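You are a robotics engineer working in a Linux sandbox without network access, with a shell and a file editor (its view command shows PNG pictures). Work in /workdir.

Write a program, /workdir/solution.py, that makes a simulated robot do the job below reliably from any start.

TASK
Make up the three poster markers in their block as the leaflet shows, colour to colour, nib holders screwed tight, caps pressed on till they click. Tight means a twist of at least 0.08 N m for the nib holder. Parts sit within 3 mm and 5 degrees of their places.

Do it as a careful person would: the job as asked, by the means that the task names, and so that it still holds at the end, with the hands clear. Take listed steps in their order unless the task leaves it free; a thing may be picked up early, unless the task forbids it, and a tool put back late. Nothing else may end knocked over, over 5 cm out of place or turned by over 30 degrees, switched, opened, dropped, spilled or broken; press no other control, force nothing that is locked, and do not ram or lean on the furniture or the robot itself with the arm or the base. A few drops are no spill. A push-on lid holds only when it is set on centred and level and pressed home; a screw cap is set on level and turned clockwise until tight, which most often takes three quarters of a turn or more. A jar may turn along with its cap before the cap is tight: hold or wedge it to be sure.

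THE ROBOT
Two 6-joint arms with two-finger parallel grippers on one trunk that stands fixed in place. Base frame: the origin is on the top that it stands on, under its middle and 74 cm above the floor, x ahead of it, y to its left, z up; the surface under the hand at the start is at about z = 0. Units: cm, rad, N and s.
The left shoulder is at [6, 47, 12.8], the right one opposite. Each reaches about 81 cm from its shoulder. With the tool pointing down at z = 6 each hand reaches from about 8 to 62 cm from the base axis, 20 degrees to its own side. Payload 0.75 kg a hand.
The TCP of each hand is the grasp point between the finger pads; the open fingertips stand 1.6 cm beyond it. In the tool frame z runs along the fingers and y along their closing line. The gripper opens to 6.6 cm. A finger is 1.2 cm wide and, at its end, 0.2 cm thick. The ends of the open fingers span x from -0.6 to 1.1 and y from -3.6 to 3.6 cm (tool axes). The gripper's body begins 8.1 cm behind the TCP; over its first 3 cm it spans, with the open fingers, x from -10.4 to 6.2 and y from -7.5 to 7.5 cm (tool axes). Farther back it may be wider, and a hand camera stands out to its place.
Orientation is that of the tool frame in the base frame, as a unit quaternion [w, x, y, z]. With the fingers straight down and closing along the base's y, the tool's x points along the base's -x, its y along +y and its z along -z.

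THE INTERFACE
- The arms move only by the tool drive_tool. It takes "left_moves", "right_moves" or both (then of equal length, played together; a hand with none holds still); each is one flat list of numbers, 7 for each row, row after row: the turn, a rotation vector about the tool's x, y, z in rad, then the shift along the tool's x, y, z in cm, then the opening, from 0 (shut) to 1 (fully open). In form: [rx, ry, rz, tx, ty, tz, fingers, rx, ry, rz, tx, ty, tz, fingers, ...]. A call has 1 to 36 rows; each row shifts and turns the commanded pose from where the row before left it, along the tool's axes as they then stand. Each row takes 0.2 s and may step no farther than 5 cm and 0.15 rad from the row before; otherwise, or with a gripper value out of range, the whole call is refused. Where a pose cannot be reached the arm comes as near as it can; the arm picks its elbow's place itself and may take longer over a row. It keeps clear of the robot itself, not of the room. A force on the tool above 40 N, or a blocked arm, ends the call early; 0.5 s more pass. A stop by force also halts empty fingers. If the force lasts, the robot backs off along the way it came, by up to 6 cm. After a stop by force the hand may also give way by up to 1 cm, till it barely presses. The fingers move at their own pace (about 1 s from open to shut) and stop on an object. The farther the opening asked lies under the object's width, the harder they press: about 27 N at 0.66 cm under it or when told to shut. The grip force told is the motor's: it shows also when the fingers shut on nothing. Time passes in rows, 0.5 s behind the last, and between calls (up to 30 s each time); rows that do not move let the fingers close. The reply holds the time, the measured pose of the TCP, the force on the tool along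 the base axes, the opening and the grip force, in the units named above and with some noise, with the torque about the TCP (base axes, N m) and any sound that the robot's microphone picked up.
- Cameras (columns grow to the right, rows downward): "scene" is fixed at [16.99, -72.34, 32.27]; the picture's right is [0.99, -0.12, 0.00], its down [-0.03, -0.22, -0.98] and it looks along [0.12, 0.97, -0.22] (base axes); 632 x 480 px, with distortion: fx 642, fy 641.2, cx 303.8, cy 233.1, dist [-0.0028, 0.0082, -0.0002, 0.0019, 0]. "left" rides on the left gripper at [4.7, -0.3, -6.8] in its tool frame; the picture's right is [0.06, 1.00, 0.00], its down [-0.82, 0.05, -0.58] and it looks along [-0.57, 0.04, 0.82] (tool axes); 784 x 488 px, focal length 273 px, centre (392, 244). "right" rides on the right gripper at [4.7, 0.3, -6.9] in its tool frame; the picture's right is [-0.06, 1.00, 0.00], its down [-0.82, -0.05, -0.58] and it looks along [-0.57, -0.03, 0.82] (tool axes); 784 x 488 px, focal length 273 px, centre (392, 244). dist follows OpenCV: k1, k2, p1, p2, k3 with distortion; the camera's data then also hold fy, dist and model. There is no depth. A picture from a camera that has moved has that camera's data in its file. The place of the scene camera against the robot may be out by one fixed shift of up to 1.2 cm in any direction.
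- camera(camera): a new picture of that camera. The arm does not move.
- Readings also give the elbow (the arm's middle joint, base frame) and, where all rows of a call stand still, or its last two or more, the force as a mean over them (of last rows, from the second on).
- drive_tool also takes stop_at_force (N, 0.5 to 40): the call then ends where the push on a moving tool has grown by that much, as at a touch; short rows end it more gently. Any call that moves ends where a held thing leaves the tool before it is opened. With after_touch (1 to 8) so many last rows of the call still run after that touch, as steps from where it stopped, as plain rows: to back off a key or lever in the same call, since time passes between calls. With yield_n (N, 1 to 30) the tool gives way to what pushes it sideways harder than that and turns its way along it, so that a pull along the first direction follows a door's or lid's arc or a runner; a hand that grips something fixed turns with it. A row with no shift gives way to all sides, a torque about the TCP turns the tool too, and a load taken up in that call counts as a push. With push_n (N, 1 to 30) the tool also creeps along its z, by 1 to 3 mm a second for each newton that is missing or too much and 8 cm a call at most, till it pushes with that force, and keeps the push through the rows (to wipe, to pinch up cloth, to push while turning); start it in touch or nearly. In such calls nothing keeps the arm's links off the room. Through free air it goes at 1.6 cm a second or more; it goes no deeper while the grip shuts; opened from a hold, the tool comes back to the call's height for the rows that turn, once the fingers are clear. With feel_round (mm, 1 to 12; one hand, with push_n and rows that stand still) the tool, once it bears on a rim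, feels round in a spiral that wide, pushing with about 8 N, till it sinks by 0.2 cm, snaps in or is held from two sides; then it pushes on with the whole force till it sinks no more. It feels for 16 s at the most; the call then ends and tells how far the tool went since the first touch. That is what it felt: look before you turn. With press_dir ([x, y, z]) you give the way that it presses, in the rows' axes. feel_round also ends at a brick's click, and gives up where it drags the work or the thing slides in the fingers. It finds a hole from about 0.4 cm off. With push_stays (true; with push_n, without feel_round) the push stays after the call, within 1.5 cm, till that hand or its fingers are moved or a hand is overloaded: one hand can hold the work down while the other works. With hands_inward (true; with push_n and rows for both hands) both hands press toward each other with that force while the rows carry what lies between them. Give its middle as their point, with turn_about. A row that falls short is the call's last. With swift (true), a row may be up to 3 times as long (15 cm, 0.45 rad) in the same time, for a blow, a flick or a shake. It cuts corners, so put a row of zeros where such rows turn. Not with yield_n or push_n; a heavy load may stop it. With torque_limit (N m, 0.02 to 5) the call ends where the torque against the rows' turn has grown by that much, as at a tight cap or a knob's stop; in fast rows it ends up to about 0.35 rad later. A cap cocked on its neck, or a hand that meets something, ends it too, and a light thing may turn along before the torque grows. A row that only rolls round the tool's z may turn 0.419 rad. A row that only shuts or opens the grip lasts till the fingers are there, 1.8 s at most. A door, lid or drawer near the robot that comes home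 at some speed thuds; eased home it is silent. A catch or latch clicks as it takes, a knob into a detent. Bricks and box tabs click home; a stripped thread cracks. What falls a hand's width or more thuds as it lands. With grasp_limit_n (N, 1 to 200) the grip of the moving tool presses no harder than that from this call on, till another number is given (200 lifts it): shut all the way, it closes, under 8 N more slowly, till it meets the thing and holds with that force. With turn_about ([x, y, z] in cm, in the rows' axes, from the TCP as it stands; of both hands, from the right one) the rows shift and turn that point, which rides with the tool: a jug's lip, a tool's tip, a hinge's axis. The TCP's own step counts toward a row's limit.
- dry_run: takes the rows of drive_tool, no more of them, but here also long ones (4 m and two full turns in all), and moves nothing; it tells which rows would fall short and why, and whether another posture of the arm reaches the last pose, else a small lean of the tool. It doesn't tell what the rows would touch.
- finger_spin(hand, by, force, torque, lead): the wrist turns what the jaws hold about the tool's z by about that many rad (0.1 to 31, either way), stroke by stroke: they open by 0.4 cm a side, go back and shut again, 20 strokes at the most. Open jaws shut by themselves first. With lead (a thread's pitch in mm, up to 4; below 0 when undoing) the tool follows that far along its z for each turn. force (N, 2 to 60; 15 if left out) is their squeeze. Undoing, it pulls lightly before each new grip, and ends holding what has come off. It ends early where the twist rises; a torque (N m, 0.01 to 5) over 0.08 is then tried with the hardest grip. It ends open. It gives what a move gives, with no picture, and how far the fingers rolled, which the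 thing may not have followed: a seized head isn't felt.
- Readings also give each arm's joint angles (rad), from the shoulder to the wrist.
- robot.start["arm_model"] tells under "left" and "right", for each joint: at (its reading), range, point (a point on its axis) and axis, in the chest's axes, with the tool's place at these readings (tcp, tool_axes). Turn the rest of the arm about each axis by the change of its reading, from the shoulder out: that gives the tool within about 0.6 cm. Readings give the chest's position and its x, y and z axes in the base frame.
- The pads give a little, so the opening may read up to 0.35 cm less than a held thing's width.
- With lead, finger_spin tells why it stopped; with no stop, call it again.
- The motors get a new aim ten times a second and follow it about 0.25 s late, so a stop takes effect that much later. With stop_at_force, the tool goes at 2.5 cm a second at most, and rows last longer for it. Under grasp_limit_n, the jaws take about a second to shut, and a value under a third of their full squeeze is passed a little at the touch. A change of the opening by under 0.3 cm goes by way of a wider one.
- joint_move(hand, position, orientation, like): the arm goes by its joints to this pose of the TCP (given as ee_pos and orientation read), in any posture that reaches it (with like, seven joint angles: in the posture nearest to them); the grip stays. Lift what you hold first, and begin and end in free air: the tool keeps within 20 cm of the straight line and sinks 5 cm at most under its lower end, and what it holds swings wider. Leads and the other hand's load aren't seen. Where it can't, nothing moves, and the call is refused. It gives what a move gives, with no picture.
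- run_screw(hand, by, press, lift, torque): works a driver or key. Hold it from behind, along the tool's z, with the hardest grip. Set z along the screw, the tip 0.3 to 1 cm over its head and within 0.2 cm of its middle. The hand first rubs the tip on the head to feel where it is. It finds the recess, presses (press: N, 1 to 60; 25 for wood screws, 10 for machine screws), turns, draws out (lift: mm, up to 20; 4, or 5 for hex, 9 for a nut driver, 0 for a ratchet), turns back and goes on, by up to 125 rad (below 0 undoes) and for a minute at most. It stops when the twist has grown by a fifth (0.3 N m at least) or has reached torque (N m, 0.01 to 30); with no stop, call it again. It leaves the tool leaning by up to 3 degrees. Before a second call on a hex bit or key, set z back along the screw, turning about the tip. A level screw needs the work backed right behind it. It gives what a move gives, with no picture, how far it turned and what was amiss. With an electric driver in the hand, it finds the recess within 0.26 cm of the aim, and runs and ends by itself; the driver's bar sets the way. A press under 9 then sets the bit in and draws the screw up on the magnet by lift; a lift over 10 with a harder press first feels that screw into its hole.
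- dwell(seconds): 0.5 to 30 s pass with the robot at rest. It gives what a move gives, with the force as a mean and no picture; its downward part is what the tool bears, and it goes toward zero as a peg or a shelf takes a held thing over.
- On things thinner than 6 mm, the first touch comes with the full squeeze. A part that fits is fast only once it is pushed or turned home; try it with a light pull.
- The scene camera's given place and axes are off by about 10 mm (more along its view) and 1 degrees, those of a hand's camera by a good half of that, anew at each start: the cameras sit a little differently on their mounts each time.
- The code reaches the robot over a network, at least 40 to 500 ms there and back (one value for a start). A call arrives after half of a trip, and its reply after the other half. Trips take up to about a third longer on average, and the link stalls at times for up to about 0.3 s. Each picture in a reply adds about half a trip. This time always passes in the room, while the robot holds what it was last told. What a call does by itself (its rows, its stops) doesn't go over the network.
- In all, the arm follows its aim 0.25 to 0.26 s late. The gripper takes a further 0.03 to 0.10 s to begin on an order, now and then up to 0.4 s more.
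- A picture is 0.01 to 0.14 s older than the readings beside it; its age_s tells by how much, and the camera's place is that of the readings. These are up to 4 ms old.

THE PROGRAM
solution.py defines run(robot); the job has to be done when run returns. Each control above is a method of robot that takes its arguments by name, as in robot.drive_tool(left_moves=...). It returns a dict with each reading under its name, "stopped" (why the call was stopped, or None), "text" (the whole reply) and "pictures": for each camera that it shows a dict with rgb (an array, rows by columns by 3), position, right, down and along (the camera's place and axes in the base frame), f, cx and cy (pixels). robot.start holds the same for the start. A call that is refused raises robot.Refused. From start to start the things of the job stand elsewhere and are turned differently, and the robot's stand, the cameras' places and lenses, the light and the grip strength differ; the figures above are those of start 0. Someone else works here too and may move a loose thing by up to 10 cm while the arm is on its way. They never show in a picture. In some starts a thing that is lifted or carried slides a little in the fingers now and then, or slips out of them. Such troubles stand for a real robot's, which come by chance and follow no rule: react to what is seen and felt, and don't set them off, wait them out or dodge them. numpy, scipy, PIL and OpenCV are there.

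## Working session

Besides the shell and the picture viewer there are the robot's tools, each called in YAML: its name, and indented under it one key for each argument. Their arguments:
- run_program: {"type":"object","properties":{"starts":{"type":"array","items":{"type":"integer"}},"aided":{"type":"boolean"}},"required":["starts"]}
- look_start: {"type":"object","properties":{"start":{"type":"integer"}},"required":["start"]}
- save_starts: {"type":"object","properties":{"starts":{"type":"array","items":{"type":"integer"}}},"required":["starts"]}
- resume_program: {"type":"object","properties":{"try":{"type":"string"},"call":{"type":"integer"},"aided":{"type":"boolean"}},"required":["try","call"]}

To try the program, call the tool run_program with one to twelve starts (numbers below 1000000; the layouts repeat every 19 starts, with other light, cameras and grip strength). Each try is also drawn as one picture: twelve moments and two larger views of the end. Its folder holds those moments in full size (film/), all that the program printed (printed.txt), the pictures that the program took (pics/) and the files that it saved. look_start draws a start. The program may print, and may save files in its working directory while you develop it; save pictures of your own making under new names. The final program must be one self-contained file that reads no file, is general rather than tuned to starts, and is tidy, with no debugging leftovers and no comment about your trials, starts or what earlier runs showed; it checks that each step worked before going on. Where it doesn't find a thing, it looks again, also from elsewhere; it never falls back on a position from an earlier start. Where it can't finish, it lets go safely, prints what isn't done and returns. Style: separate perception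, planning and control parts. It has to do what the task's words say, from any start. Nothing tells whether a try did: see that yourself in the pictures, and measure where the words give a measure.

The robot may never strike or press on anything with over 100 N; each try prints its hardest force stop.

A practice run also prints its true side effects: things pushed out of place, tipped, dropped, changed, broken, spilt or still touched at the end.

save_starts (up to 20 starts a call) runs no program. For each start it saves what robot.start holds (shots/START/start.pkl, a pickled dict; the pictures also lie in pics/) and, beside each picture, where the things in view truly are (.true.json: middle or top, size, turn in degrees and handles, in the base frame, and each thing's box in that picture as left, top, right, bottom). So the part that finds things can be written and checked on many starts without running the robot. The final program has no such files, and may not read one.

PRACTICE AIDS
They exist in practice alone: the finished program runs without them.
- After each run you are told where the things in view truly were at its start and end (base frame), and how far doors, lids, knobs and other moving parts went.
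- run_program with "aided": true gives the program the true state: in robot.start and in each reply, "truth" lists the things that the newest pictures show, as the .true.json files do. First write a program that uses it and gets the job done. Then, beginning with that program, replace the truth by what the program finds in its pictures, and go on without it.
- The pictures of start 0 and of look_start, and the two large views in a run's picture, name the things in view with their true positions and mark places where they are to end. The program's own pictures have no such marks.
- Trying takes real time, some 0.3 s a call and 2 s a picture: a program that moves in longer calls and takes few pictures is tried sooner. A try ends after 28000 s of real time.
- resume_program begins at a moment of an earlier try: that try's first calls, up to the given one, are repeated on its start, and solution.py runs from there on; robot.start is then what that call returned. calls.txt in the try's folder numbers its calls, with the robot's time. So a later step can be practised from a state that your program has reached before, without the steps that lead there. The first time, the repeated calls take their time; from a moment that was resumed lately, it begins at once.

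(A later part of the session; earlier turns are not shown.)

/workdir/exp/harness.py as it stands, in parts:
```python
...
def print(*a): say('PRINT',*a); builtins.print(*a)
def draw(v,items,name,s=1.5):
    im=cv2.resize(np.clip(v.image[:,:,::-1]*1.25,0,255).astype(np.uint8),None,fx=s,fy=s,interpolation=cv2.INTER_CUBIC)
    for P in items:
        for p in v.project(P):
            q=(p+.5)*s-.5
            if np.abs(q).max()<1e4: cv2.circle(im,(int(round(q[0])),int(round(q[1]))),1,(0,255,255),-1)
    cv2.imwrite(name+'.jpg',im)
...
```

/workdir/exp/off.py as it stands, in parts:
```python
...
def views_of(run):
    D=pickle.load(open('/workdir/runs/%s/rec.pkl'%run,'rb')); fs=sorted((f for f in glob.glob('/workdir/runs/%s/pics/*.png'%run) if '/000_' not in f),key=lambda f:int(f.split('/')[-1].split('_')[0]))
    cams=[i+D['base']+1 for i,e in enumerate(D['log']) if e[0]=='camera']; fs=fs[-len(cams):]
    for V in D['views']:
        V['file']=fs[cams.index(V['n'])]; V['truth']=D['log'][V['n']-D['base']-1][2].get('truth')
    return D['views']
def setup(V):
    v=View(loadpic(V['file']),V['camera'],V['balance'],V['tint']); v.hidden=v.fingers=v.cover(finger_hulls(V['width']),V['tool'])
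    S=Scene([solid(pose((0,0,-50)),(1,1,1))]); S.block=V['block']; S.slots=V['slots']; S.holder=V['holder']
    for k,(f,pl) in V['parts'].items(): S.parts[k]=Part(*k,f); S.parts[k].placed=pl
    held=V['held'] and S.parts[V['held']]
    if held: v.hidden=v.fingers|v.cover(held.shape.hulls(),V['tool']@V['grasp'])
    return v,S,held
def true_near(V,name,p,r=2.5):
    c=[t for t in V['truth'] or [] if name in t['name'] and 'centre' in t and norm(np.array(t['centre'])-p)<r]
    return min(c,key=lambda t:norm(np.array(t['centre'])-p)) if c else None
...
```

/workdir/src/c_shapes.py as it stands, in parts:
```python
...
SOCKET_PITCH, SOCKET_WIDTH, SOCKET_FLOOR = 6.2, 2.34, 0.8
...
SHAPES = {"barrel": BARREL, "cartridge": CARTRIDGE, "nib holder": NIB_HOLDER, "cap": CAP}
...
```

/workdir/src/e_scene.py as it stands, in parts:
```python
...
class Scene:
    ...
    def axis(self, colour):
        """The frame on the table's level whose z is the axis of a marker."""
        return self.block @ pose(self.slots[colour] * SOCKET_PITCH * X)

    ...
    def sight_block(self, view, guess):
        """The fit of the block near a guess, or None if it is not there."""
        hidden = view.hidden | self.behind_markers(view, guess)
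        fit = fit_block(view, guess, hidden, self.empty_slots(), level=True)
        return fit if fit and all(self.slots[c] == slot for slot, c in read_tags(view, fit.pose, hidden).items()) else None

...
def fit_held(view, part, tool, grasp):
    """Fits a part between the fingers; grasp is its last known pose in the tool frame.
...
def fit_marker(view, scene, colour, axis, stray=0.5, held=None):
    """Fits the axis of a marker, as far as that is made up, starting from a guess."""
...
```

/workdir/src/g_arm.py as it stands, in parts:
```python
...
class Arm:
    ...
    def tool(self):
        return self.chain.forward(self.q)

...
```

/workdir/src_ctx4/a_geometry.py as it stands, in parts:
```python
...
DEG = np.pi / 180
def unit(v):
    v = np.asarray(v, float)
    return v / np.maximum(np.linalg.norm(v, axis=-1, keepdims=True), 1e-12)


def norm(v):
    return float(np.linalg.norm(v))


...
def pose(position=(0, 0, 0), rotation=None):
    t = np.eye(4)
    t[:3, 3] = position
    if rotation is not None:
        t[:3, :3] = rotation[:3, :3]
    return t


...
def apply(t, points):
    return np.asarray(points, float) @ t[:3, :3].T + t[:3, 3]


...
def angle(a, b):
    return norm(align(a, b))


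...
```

```bash
cd /workdir && cat > exp/h1.py <<'EOF'
# held-part fits against truth: errors in the tool's level frame (fwd, side, up), relative to the block's true place
from exp.off import *
np.set_printoptions(precision=2)
NAME={'barrel':'barrel','cartridge':'cartridge','nib holder':'nib','cap':'cap'}
def cases(runs,kinds):
  for run in runs:
    anchor=None
    for V in views_of(run):
        if not V['held']: anchor=None; continue
        if anchor is None: anchor=V['grasp']
        if V['held'][0] in kinds: yield run,V,anchor
if __name__=='__main__':
  kinds=sys.argv[1].split(','); E=[]
  for run,V,anchor in cases(sys.argv[2:],[k for k in SHAPES if NAME[k] in kinds]):
    v,S,held=setup(V); tool=V['tool']; c=held.colour
    h=fit_held(v,held,tool,anchor); m=apply(h.pose,held.shape.height/2*Z); t=true_near(V,NAME[held.kind],m,1.8)
    s='%s %d %s x %s %s share %.2f n %d'%(run[:3]+run[9:],V['n'],held,h.x[:3],(h.x[3:]/DEG).round(1),h.share,h.count)
    if t:
        s+=' tilt %.1f/%d'%(angle(h.pose[:3,2],Z)/DEG,t['tilt'])
        side=tool[:3,1]*[1,1,0]; R=np.array([np.cross(unit(side),Z),unit(side),Z])
        if norm((S.axis(c)-h.pose)[:2,3])<8:
            if held.kind=='barrel':
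                f=S.sight_block(v,S.block); b=true_near(V,'block',S.block[:3,3]+1.7*Z); est=f and apply(f.pose,1.7*Z)
                if f and b:
                    k=S.slots[c]*SOCKET_PITCH; est=apply(f.pose,[k,0,1.7]); b=dict(centre=np.array(b['centre'])+k*np.array([np.cos(b['yaw']*DEG),np.sin(b['yaw']*DEG),0]))
            else:
                f=fit_marker(v,S,c,S.axis(c),.5,held); b=true_near(V,'barrel',apply(f.pose,5.9*Z)); est=apply(f.pose,11*Z)-5.1*Z
                f=f if f.count>20 else None
            if f and b:
                e=R@((m-t['centre'])-(est-b['centre'])); s+=' rel %s n %d off %.1f'%(e,f.count,norm((S.axis(c)-h.pose)[:2,3])); E.append(e)
    print(s); draw(v,[h],'/tmp/h%s_%d.jpg'%(run[9:],V['n']))
  print('mean',np.mean(E,0),'std',np.std(E,0),len(E))
EOF
./py exp/h1.py barrel 035_start61 035_start62 035_start65 035_start67
```

```text
03561 36 green barrel x [-0.01  0.01 -0.03] [-0.4  0.2  0. ] share 0.60 n 51 tilt 0.4/0
03561 53 green barrel x [ 0.16 -0.   -0.06] [-0.3 -1.5 -0.5] share 0.68 n 41 tilt 2.0/2 rel [0.07 0.02 0.05] n 149 off 2.6
03561 55 green barrel x [ 0.19 -0.   -0.08] [-0.2 -1.6 -0.2] share 0.68 n 40 tilt 0.3/1 rel [-0.01  0.08 -0.03] n 149 off 0.4
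03562 36 green barrel x [-0.03 -0.01  0.14] [-0.3  0.5 -0.3] share 0.59 n 39 tilt 1.7/1 rel [ 0.18  0.04 -0.05] n 130 off 1.5
03562 38 green barrel x [-0.02 -0.    0.13] [-1.1  0.9 -0.8] share 0.58 n 38 tilt 1.8/1 rel [0.21 0.02 0.01] n 114 off 0.2
03562 58 blue barrel x [ 0.07  0.01 -0.  ] [-0.6 -0.5 -1.2] share 0.70 n 46 tilt 0.9/1 rel [ 0.21 -0.    0.05] n 103 off 1.7
03562 60 blue barrel x [ 0.07  0.   -0.01] [-0.  -0.3 -0.6] share 0.67 n 45 tilt 1.2/0 rel [0.15 0.09 0.02] n 83 off 0.2
03562 79 red barrel x [-0.03  0.    0.06] [-0.2  1.1 -0.4] share 0.68 n 45 tilt 2.1/2 rel [0.23 0.1  0.01] n 57 off 1.2
03562 81 red barrel x [-0.01  0.01  0.05] [-0.5  0.9 -0.7] share 0.73 n 48 tilt 0.5/2 rel [0.24 0.01 0.04] n 42 off 0.1
03565 37 green barrel x [-0.07  0.    0.16] [-0.4  2.1 -0.2] share 0.66 n 44 tilt 2.2/4 rel [ 0.01  0.1  -0.07] n 89 off 2.9
03565 39 green barrel x [-0.08  0.    0.16] [-0.8  2.2 -0.6] share 0.68 n 46 tilt 1.0/1 rel [-0.02  0.12 -0.06] n 100 off 0.1
03565 56 blue barrel x [0.03 0.   0.04] [ 0.3 -0.1  0.1] share 0.76 n 51 tilt 0.1/0 rel [-0.    0.08 -0.09] n 60 off 1.5
03565 58 blue barrel x [0.16 0.   0.09] [-0.5 -0.5 -0.2] share 0.72 n 49 tilt 0.9/1 rel [-0.    0.07 -0.02] n 54 off 0.1
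03565 74 red barrel x [0.09 0.01 0.15] [-0.   0.8 -0.3] share 0.51 n 34 tilt 1.2/1
03565 87 red barrel x [0.18 0.   0.25] [0.2 0.4 0.1] share 0.64 n 43 tilt 0.3/0
03565 101 red barrel x [0.27 0.   0.31] [0.4 0.  0.2] share 0.78 n 52 tilt 0.3/1
03565 118 red barrel x [ 0.07  0.   -0.01] [-0.  -0.9  0.2] share 0.80 n 39 tilt 1.4/2 rel [0.09 0.09 0.03] n 69 off 3.0
03565 120 red barrel x [ 0.07 -0.01 -0.  ] [ 0.3 -0.9  1. ] share 0.80 n 39 tilt 0.4/0 rel [0.08 0.01 0.03] n 68 off 0.2
03567 37 red barrel x [-0.04 -0.01  0.02] [0.1 1.2 0.3] share 0.73 n 49 tilt 1.9/1 rel [ 0.31  0.05 -0.  ] n 93 off 1.3
03567 39 red barrel x [-0.   -0.01  0.01] [-2.1  1.2 -1.3] share 0.71 n 47 tilt 1.7/3 rel [0.31 0.08 0.02] n 88 off 0.0
03567 57 blue barrel x [ 0.14 -0.   -0.01] [-2.2 -2.4 -1.5] share 0.77 n 51 tilt 1.9/2 rel [0.2  0.16 0.02] n 58 off 1.6
03567 59 blue barrel x [ 0.14 -0.01 -0.04] [-0.9 -2.1 -0.6] share 0.71 n 47 tilt 1.1/1 rel [0.16 0.08 0.01] n 65 off 0.0
03567 75 green barrel x [-0.01 -0.01  0.06] [-0.2  0.9 -0. ] share 0.64 n 42 tilt 1.3/1
03567 89 green barrel x [-0.04 -0.    0.18] [0.2 2.6 0.2] share 0.73 n 49 tilt 1.7/1
03567 102 green barrel x [ 0.05 -0.01  0.16] [-0.1  1.2  0.1] share 0.65 n 42 tilt 1.4/3
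03567 118 green barrel x [-0.16  0.02  0.24] [-0.3  2.1 -0.5] share 0.54 n 44 tilt 1.6/1 rel [ 0.35  0.07 -0.18] n 55 off 1.6
03567 120 green barrel x [-0.29 -0.03  0.38] [-0.3  4.3  0.3] share 0.61 n 50 tilt 1.9/3
mean [ 0.14  0.07 -0.01] std [0.12 0.04 0.06] 19
```

```bash
cd /workdir; wc -l src/*.py exp/harness.py; cat src/a_geometry.py src/b_vision.py
```

```text
   235 src/a_geometry.py
   260 src/b_vision.py
   181 src/c_shapes.py
    96 src/d_finding.py
   333 src/e_scene.py
   345 src/f_planning.py
   165 src/g_arm.py
   390 src/h_hands.py
   201 src/i_job.py
   119 exp/harness.py
  2325 total
import cv2
import numpy as np
from scipy.spatial.transform import Rotation

# ======================================================================
# Geometry: poses are 4 x 4 matrices, lengths are cm, angles are rad
# ======================================================================

X, Y, Z = np.eye(3)
DEG = np.pi / 180


def unit(v):
    v = np.asarray(v, float)
    return v / np.maximum(np.linalg.norm(v, axis=-1, keepdims=True), 1e-12)


def norm(v):
    return float(np.linalg.norm(v))


def rot(vector):
    return cv2.Rodrigues(np.asarray(vector, float))[0]


def rotvec(matrix):
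    return Rotation.from_matrix(matrix[:3, :3]).as_rotvec()


def pose(position=(0, 0, 0), rotation=None):
    t = np.eye(4)
    t[:3, 3] = position
    if rotation is not None:
        t[:3, :3] = rotation[:3, :3]
    return t


def inv(t):
    return pose(-t[:3, :3].T @ t[:3, 3], t[:3, :3].T)


def apply(t, points):
    return np.asarray(points, float) @ t[:3, :3].T + t[:3, 3]


def twist(x):
    """The pose for six numbers: a shift, then a rotation vector."""
    return pose(x[:3], rot(x[3:6]))


def untwist(t):
    return np.r_[t[:3, 3], rotvec(t)]


def shifted(t, shift):
    return pose(t[:3, 3] + shift, t)


def turned(t, vector, about):
    """The pose t, turned by a rotation vector about a point."""
    r = rot(vector)
    return pose(about + r @ (t[:3, 3] - about), r @ t[:3, :3])


def between(a, b, share):
    return pose(a[:3, 3] + share * (b[:3, 3] - a[:3, 3]),
                a[:3, :3] @ rot(share * rotvec(a[:3, :3].T @ b[:3, :3])))


def align(a, b):
    """The shortest rotation vector that takes direction a to direction b."""
    axis = np.cross(unit(a), unit(b))
    if norm(axis) < 1e-9 and np.dot(a, b) < 0:
        return np.pi * unit(np.cross(a, X if abs(unit(a)[0]) < 0.9 else Y))
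    return unit(axis) * np.arctan2(norm(axis), np.dot(unit(a), unit(b)))


def angle(a, b):
    return norm(align(a, b))


def wrap(a, period=2 * np.pi):
    return (a + period / 2) % period - period / 2


def heading(v):
    return float(np.arctan2(v[1], v[0]))


def swing(a, b, axis):
    """The signed angle about an axis from direction a to direction b."""
    return float(np.arctan2(np.linalg.det([axis, a, b]), a @ b - (a @ axis) * (b @ axis)))


def gauss_newton(residuals, x, rounds=4, step=1e-4):
    """Least squares; returns the solution and its information matrix."""
    x = np.array(x, float)
    for _ in range(rounds):
        r = residuals(x)
        jac = np.stack([(residuals(x + step * e) - r) / step for e in np.eye(len(x))], 1)
        info = jac.T @ jac
        dx = np.linalg.solve(info + 1e-9 * np.eye(len(x)), -jac.T @ r)
        x += dx
        if np.abs(dx).max() < 1e-5:
            break
    return x, info


class Chain:
    """Kinematics of one arm, from the robot's own description of it."""

    def __init__(self, model, chest):
        self.used = [i for i, axis in enumerate(model["axis"]) if norm(axis) > 0.5]
        self.zero = np.array(model["at"])[self.used]
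        self.low, self.high = np.array(model["range"])[self.used].T
        self.points = np.array(model["point"])[self.used] + chest
        self.axes = unit(np.array(model["axis"])[self.used])
        u, _, v = np.linalg.svd(np.array(model["tool_axes"]).T)
        self.tool = pose(np.array(model["tcp"]) + chest, u @ v)
        self.shoulder = self.points[1]

    def frames(self, q):
        """The tool's pose, and a point and the direction of each joint's axis."""
        t, points, axes = np.eye(4), [], []
        for point, axis, turn in zip(self.points, self.axes, q - self.zero):
            points.append(t[:3, :3] @ point + t[:3, 3])
            axes.append(t[:3, :3] @ axis)
            r = rot(axis * turn)
            t = t @ pose(point - r @ point, r)
        return t @ self.tool, np.array(points), np.array(axes)

    def forward(self, q):
        return self.frames(q)[0]

    def jacobian(self, q):
        t, points, axes = self.frames(q)
        return t, np.vstack([np.cross(axes, t[:3, 3] - points).T, axes.T])

    def inverse(self, goal, q):
        """The joint angles near q that give the goal, or None."""
        q = np.array(q, float)
        scale = np.array([1, 1, 1, 20, 20, 20.0])
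        for _ in range(40):
            t, jac = self.jacobian(q)
            error = scale * np.r_[goal[:3, 3] - t[:3, 3], rotvec(goal[:3, :3] @ t[:3, :3].T)]
            if norm(error) < 1e-3:
                return q
            jac = scale[:, None] * jac
            dq = np.linalg.solve(jac.T @ jac + 0.02 * np.eye(6), jac.T @ error)
            q += dq * min(1.0, 0.35 / np.abs(dq).max())
        return None

    def postures(self, goal):
        """The elbow-up joint angles that give the goal, in closed form: none, one or two sets."""
        (base, shoulder, elbow, _, wrist, _), axes = self.points, self.axes
        motion = goal @ inv(self.tool)
        centre = apply(motion, wrist)
        upper, lower = elbow - shoulder, wrist - elbow
        cosine = (norm(centre - shoulder) ** 2 - upper @ upper - lower @ lower) / (2 * norm(upper) * norm(lower))
        if abs(cosine) > 1:
            return []
        waist = swing(wrist - base, centre - base, axes[0])
        bend = np.arccos(cosine) - swing(upper, lower, axes[2])
        facing, bent = rot(axes[0] * waist), rot(axes[2] * bend)
        lift = swing(upper + bent @ lower, facing.T @ (centre - shoulder), axes[1])
        rest = (facing @ rot(axes[1] * lift) @ bent).T @ motion[:3, :3]
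        straight = rot(-axes[4] * self.zero[4]) @ axes[5]
        size, found = np.arccos(np.clip(straight @ rest @ axes[5], -1, 1)), []
        for pitch in (size - self.zero[4], -size - self.zero[4]):
            pitched = rot(axes[4] * pitch)
            twirl = swing(pitched @ axes[5], rest @ axes[5], axes[3])
            roll = swing(axes[4], (rot(axes[3] * twirl) @ pitched).T @ rest @ axes[4], axes[5])
            q = wrap(self.zero + [waist, lift, bend, twirl, pitch, roll])
            if self.margin(q) > 0:
                found.append(q)
        return found

    def margin(self, q):
        return float(min((q - self.low).min(), (self.high - q).min()))


def balls(points, radius):
    points = np.atleast_2d(points)
    return np.c_[points, np.full(len(points), radius)]


def solid(frame, half, rounding=0.0):
    """A box about the frame's origin, its edges along z rounded outward."""
    return inv(frame), np.asarray(half, float), rounding


def rod(a, b, radius):
    return solid(pose((a + b) / 2, rot(align(Z, b - a))), (0, 0, norm(b - a) / 2), radius)


class Room:
    """The table and all that stands on it."""

    def __init__(self, solids):
        self.solids = solids
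        frames = np.array([s[0] for s in solids])
        self.turns, self.shifts = frames[:, :3, :3].transpose(0, 2, 1), frames[:, None, :3, 3]
        self.halves = np.array([s[1] for s in solids])[:, None]
        self.roundings = np.array([s[2] for s in solids])[:, None]

    def plus(self, solids):
        return Room(self.solids + solids)

    def distances(self, points, which=slice(None)):
        d = np.abs(points @ self.turns[which] + self.shifts[which]) - self.halves[which]
        out = np.maximum(d, 0)
        flat = np.hypot(out[..., 0], out[..., 1]) + np.minimum(np.maximum(d[..., 0], d[..., 1]), 0) - self.roundings[which]
        return np.hypot(np.maximum(flat, 0), out[..., 2]) + np.minimum(np.maximum(flat, d[..., 2]), 0)

    def hides(self, points, eye, margin=0.1):
        """Which points lie in or behind a solid, seen from the eye."""
        start = points @ self.turns + self.shifts
        way = eye[None] @ self.turns + self.shifts - start + 1e-9
        half = self.halves + self.roundings[..., None] * [1, 1, 0] + margin
        a, b = (-half - start) / way, (half - start) / way
        enter, leave = np.minimum(a, b).max(-1), np.maximum(a, b).min(-1)
        return ((enter < leave) & (leave > 0) & (enter < 1)).any(0)

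    def clearance(self, frame, local, table=True):
        """How far balls, given in a frame, stay from everything; more than 4 cm counts as 4."""
        points, radii = apply(frame, local[:, :3]), local[:, 3]
        middle = points.mean(0, keepdims=True)
        near = self.distances(middle)[:, 0] < (np.linalg.norm(points - middle, axis=1) + radii).max() + 4
        least = min((self.distances(points, near) - radii).min(), 4.0) if near.any() else 4.0
        return float(min(least, (points[:, 2] - radii).min()) if table else least)

    def arm_clearance(self, chain, q, hand, table=True):
        tool, joints, _ = chain.frames(q)
        forearm = balls(joints[2] + np.outer(np.linspace(0.3, 1, 6), joints[4] - joints[2]), 4.0)
        return min(self.clearance(tool, hand, table), self.clearance(np.eye(4), forearm))


# ======================================================================
# Perception: pictures, colours and the fitting of outlines to edges
# ======================================================================

COLOURS = ("red", "green", "blue")
GAMMA = 2.2
FRINGE = 0.25


def ramp(x, low, high):
    return np.clip((x - low) / (high - low), 0, 1)


class View:
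    """One picture with its camera's pose (columns: right, down, along).

    The mask fingers marks the pixels behind the fingers, hidden also those behind what they hold.
    """

    def __init__(self, picture, camera, balance=(1.0, 1.0, 1.0), table_tint=(0.0, 0.0)):
        self.image = picture["rgb"].astype(np.float32) * np.float32(balance)
        self.table_tint = table_tint
        self.height, self.width = self.image.shape[:2]
        self.focal = np.array([picture["f"], picture.get("fy", picture["f"])], float)
        self.centre = np.array([picture["cx"], picture["cy"]], float) - 0.5
        self.camera = camera
        self.fingers = self.hidden = np.zeros((self.height, self.width), bool)
        self.maps = {}

    def pixels(self, local):
        return self.focal * local[..., :2] / np.maximum(local[..., 2:], 0.3) + self.centre

    def project(self, points):
        return self.pixels(apply(inv(self.camera), points))

    def rays(self, uv):
        xy = (np.asarray(uv, float) - self.centre) / self.focal
        return unit(np.concatenate([xy, np.ones_like(xy[..., :1])], -1)) @ self.camera[:3, :3].T

    def on_level(self, uv, z):
        rays, eye = self.rays(uv), self.camera[:3, 3]
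        return eye + rays * (z - eye[2]) / np.minimum(rays[..., 2:], -1e-3)

    def inside(self, uv, border=2):
        return ((uv[..., 0] > border) & (uv[..., 0] < self.width - 1 - border)
                & (uv[..., 1] > border) & (uv[..., 1] < self.height - 1 - border))

    def lookup(self, layer, uv):
        uv = np.rint(uv).astype(int)
        return layer[np.clip(uv[..., 1], 0, self.height - 1), np.clip(uv[..., 0], 0, self.width - 1)]

    def cover(self, hulls, frame, margin=3):
        """The pixels behind convex pieces that are given in some frame."""
        mask = np.zeros((self.height, self.width), np.uint8)
        local = inv(self.camera) @ frame
        for hull in hulls:
            seen = apply(local, hull)
            if seen[:, 2].max() > 0.5:
                corners = cv2.convexHull(np.int32(np.clip(self.pixels(seen), -9000, 9000)))
                cv2.fillConvexPoly(mask, corners, 1)
                cv2.polylines(mask, [corners], True, 1, 2 * margin + 1)
        return mask > 0

    def blobs(self, mask, smallest):
        """The pixels of each connected region, as arrays of (column, row)."""
        count, labels, stats, _ = cv2.connectedComponentsWithStats(mask.astype(np.uint8))
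        found = []
        for k in range(1, count):
            x, y, w, h, area = stats[k]
            if area >= smallest:
                found.append(np.argwhere(labels[y:y + h, x:x + w] == k)[:, ::-1] + [x, y])
        return found

    def levels(self):
        if "levels" not in self.maps:
            self.maps["levels"] = np.log(cv2.GaussianBlur(self.image, (0, 0), 0.7) + 8)
        return self.maps["levels"]

    def shows(self, points):
        """The pixels of points, and which of the points are in the picture and not hidden."""
        local = apply(inv(self.camera), points)
        uv = self.pixels(local)
        return uv, self.inside(uv) & (local[..., 2] > 2) & ~self.lookup(self.hidden, uv)

    def layer(self, name):
        """How much each pixel looks like the named material, from 0 to 1."""
        if name not in self.maps:
            r, g, b = cv2.split(self.levels())
            if name == "red":
                value = ramp(r - g - 0.5 * np.abs(g - b), 0.2, 0.5)
            elif name == "green":
                value = ramp(0.8 * (g - r) + 0.6 * (g - b), 0.1, 0.38) * ramp(g - b, 0.05, 0.25)
            elif name == "blue":
                value = ramp(b - g, 0.03, 0.22)
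            elif name == "tint":
                value = np.max([self.layer(colour) for colour in COLOURS], 0)
            elif name == "white":
                spread = np.maximum(np.maximum(r, g), b) - np.minimum(np.minimum(r, g), b)
                value = ramp(spread, 0.34, 0.16) * ramp(g, 3.85, 4.2)
            elif name == "table":
                value = ramp(np.hypot((r - g - self.table_tint[0]) / 0.1, (g - b - self.table_tint[1]) / 0.13), 1.6, 0.8)
                value *= ramp(g, 3.3, 3.7)
            else:
                value = g / 0.5 if name == "light" else -g / 0.5
            self.maps[name] = value.astype(np.float32)
        return self.maps[name]

    def edges(self, uv, normals, material, reach):
        """Seeks along each outward normal for where the material ends.

        Returns the distances in pixels and a weight for each, 0 where there is no edge.
        """
        steps = np.arange(-reach - 3.5, reach + 3.6, 0.5)
        line = uv[:, None] + steps[None, :, None] * normals[:, None]
        along = normals[:, None, ::-1] * [1.0, -1.0]

        def sample(layer):
            grids = [(line + k * along).astype(np.float32) for k in (-1.2, 0, 1.2)]
            return sum(cv2.remap(layer, g, None, cv2.INTER_LINEAR, borderMode=cv2.BORDER_REPLICATE)
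                       for g in grids) / 3

        colour = sample(self.image)
        change = np.linalg.norm(colour[:, 2:-6] - colour[:, 6:-2], axis=2)
        if material == "any":
            drop = np.ones_like(change)
        else:
            share = sample(self.layer(material))
            drop = (share[:, :-8] + share[:, 1:-7] - share[:, 7:-1] - share[:, 8:]) / 2
        middle = steps[4:-4]
        score = np.minimum(drop, 1) * np.sqrt(change) * np.exp(-0.5 * (middle / (reach + 0.5)) ** 2)
        score[:, :3] = score[:, -3:] = -1
        rows, best = np.arange(len(uv)), score.argmax(1)
        window = colour[rows[:, None], np.clip(best[:, None] + np.arange(-2, 11), 0, len(steps) - 1)]
        contrast = window[:, 1:4].mean(1) - window[:, -4:-1].mean(1)
        light = (window / 100) ** GAMMA
        level = np.einsum("nkc,nc->nk", light, unit(light[:, 1:4].mean(1) - light[:, -4:-1].mean(1)))
        slope = level[:, :-2] - level[:, 2:]
        slope = np.maximum(slope - 0.4 * slope.max(1, keepdims=True), 0) + 1e-9
        offset = middle[best] + slope @ np.arange(-2.5, 2.6, 0.5) / slope.sum(1) + FRINGE * (material in COLOURS)
        found = uv + offset[:, None] * normals
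        weight = ramp(drop[rows, best], 0.2, 0.5) * ramp(np.linalg.norm(contrast, axis=1), 8, 30)
        return offset, weight * self.inside(found, 3) * self.inside(uv, 3)


class Outline:
    """Points on the edges of a model, with the material on their inner side."""

    def __init__(self):
        self.parts = []

    def add(self, points, tangents, outward, material, weight=1.0):
        points = np.atleast_2d(points)
        if len(points):
            self.parts.append((points, np.broadcast_to(tangents, points.shape),
                               np.broadcast_to(outward, points.shape), material, weight))
        return self

    def line(self, a, b, outward, material, count=8, weight=1.0, trim=0.1):
        a, b = np.asarray(a, float), np.asarray(b, float)
        share = np.linspace(trim, 1 - trim, count)[:, None]
        return self.add(a + share * (b - a), unit(b - a), outward, material, weight)

    def without(self, hidden):
        """The outline less the points for which hidden(points) holds."""
        outline = Outline()
        if self.parts:
            ends = np.cumsum([len(part[0]) for part in self.parts])
            shown = np.split(~hidden(np.vstack([part[0] for part in self.parts])), ends[:-1])
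            for (points, tangents, outward, material, weight), keep in zip(self.parts, shown):
                outline.add(points[keep], tangents[keep], outward[keep], material, weight)
        return outline

    def include(self, other, lift=0.0):
        self.parts += [(points + lift * Z, *rest) for points, *rest in other.parts]
        return self

    def rectangle(self, centre, size, material, count=6, weight=1.0, trim=0.15):
        for u, v, a, b in ((X, Y, size[0], size[1]), (Y, X, size[1], size[0])):
            for side in (-1, 1):
                mid = centre + side * u * a / 2
                self.line(mid - v * b / 2, mid + v * b / 2, side * u, material,
                          max(3, round(count * b / max(size))), weight, trim)
        return self


class Matches:
    """The edges found in one view for the outline of one model."""

    def __init__(self, view, outline, local, reach, hidden=None):
        points, normals, targets, weights = [], [], [], []
        by_material = {}
        for part in outline.parts:
            by_material.setdefault(part[3], []).append(part)
        for material, parts in by_material.items():
            p, tangent, outward = (np.vstack([part[k] for part in parts]) for k in range(3))
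            w = np.concatenate([np.full(len(part[0]), part[4]) for part in parts])
            seen = apply(local, p)
            uv = view.pixels(seen)
            n = unit(view.pixels(apply(local, p + 0.01 * tangent)) - uv)[:, ::-1] * [1, -1]
            n *= np.sign(np.sum(n * (view.pixels(apply(local, p + 0.01 * outward)) - uv), 1))[:, None]
            keep = view.inside(uv, 4) & (seen[:, 2] > 1.5)
            if hidden is not None:
                keep &= ~view.lookup(hidden, uv)
            if not keep.any():
                continue
            offset, weight = view.edges(uv[keep], n[keep], material, reach)
            points.append(p[keep])
            normals.append(n[keep])
            targets.append(uv[keep] + offset[:, None] * n[keep])
            weights.append(weight * w[keep])
        self.view = view
        self.points = np.vstack(points + [np.zeros((0, 3))])
        self.normals = np.vstack(normals + [np.zeros((0, 2))])
        self.targets = np.vstack(targets + [np.zeros((0, 2))])
        self.weights = np.concatenate(weights + [np.zeros(0)])

    def errors(self, local):
        return np.sum((self.view.pixels(apply(local, self.points)) - self.targets) * self.normals, 1)

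    def trust(self, local, scale):
        return self.weights / (1 + (self.errors(local) / scale) ** 2) ** 2

    def support(self, local):
        """The share of the outline that lies on edges, and how many points that is."""
        good = float(np.sum(np.minimum(self.weights * 2, 1) * (np.abs(self.errors(local)) < 1.2)))
        return good / max(len(self.points), 1), good


class Fit:
    """Moves a model till its outline lies on the edges in one or more views.

    sights holds (view, hidden pixels or None); place(x) gives the model's pose in the views'
    frame; shape(eye, k) gives its outline for view k; spread is how far x may stray from zero.
    """

    def __init__(self, sights, place, shape, spread, reaches=(8, 5, 3, 2), x=None):
        spread = np.asarray(spread, float)
        eyes = [inv(view.camera) for view, _ in sights]
        x = np.zeros(len(spread)) if x is None else np.array(x, float)

        def match(reach):
            locals_ = [eye @ place(x) for eye in eyes]
            return [Matches(view, shape(inv(local)[:3, 3], k), local, reach, hidden)
                    for k, ((view, hidden), local) in enumerate(zip(sights, locals_))]

        def residuals(y):
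            at = place(y)
            return np.concatenate([w * m.errors(eye @ at) for w, m, eye in zip(weights, matches, eyes)] + [y / spread])

        for reach in reaches:
            matches = match(reach)
            for scale in (reach, reach / 2.5):
                weights = [np.sqrt(m.trust(eye @ place(x), scale)) / max(reach / 3, 0.6) for m, eye in zip(matches, eyes)]
                x, self.info = gauss_newton(residuals, x, 2)
        self.x, self.pose, self.matches = x, place(x), matches
        self.sigma = np.sqrt(np.diag(np.linalg.inv(self.info)))
        self.count = sum(m.support(eye @ self.pose)[1] for m, eye in zip(matches, eyes))
        self.share = self.count / max(sum(len(m.points) for m in matches), 1)
```

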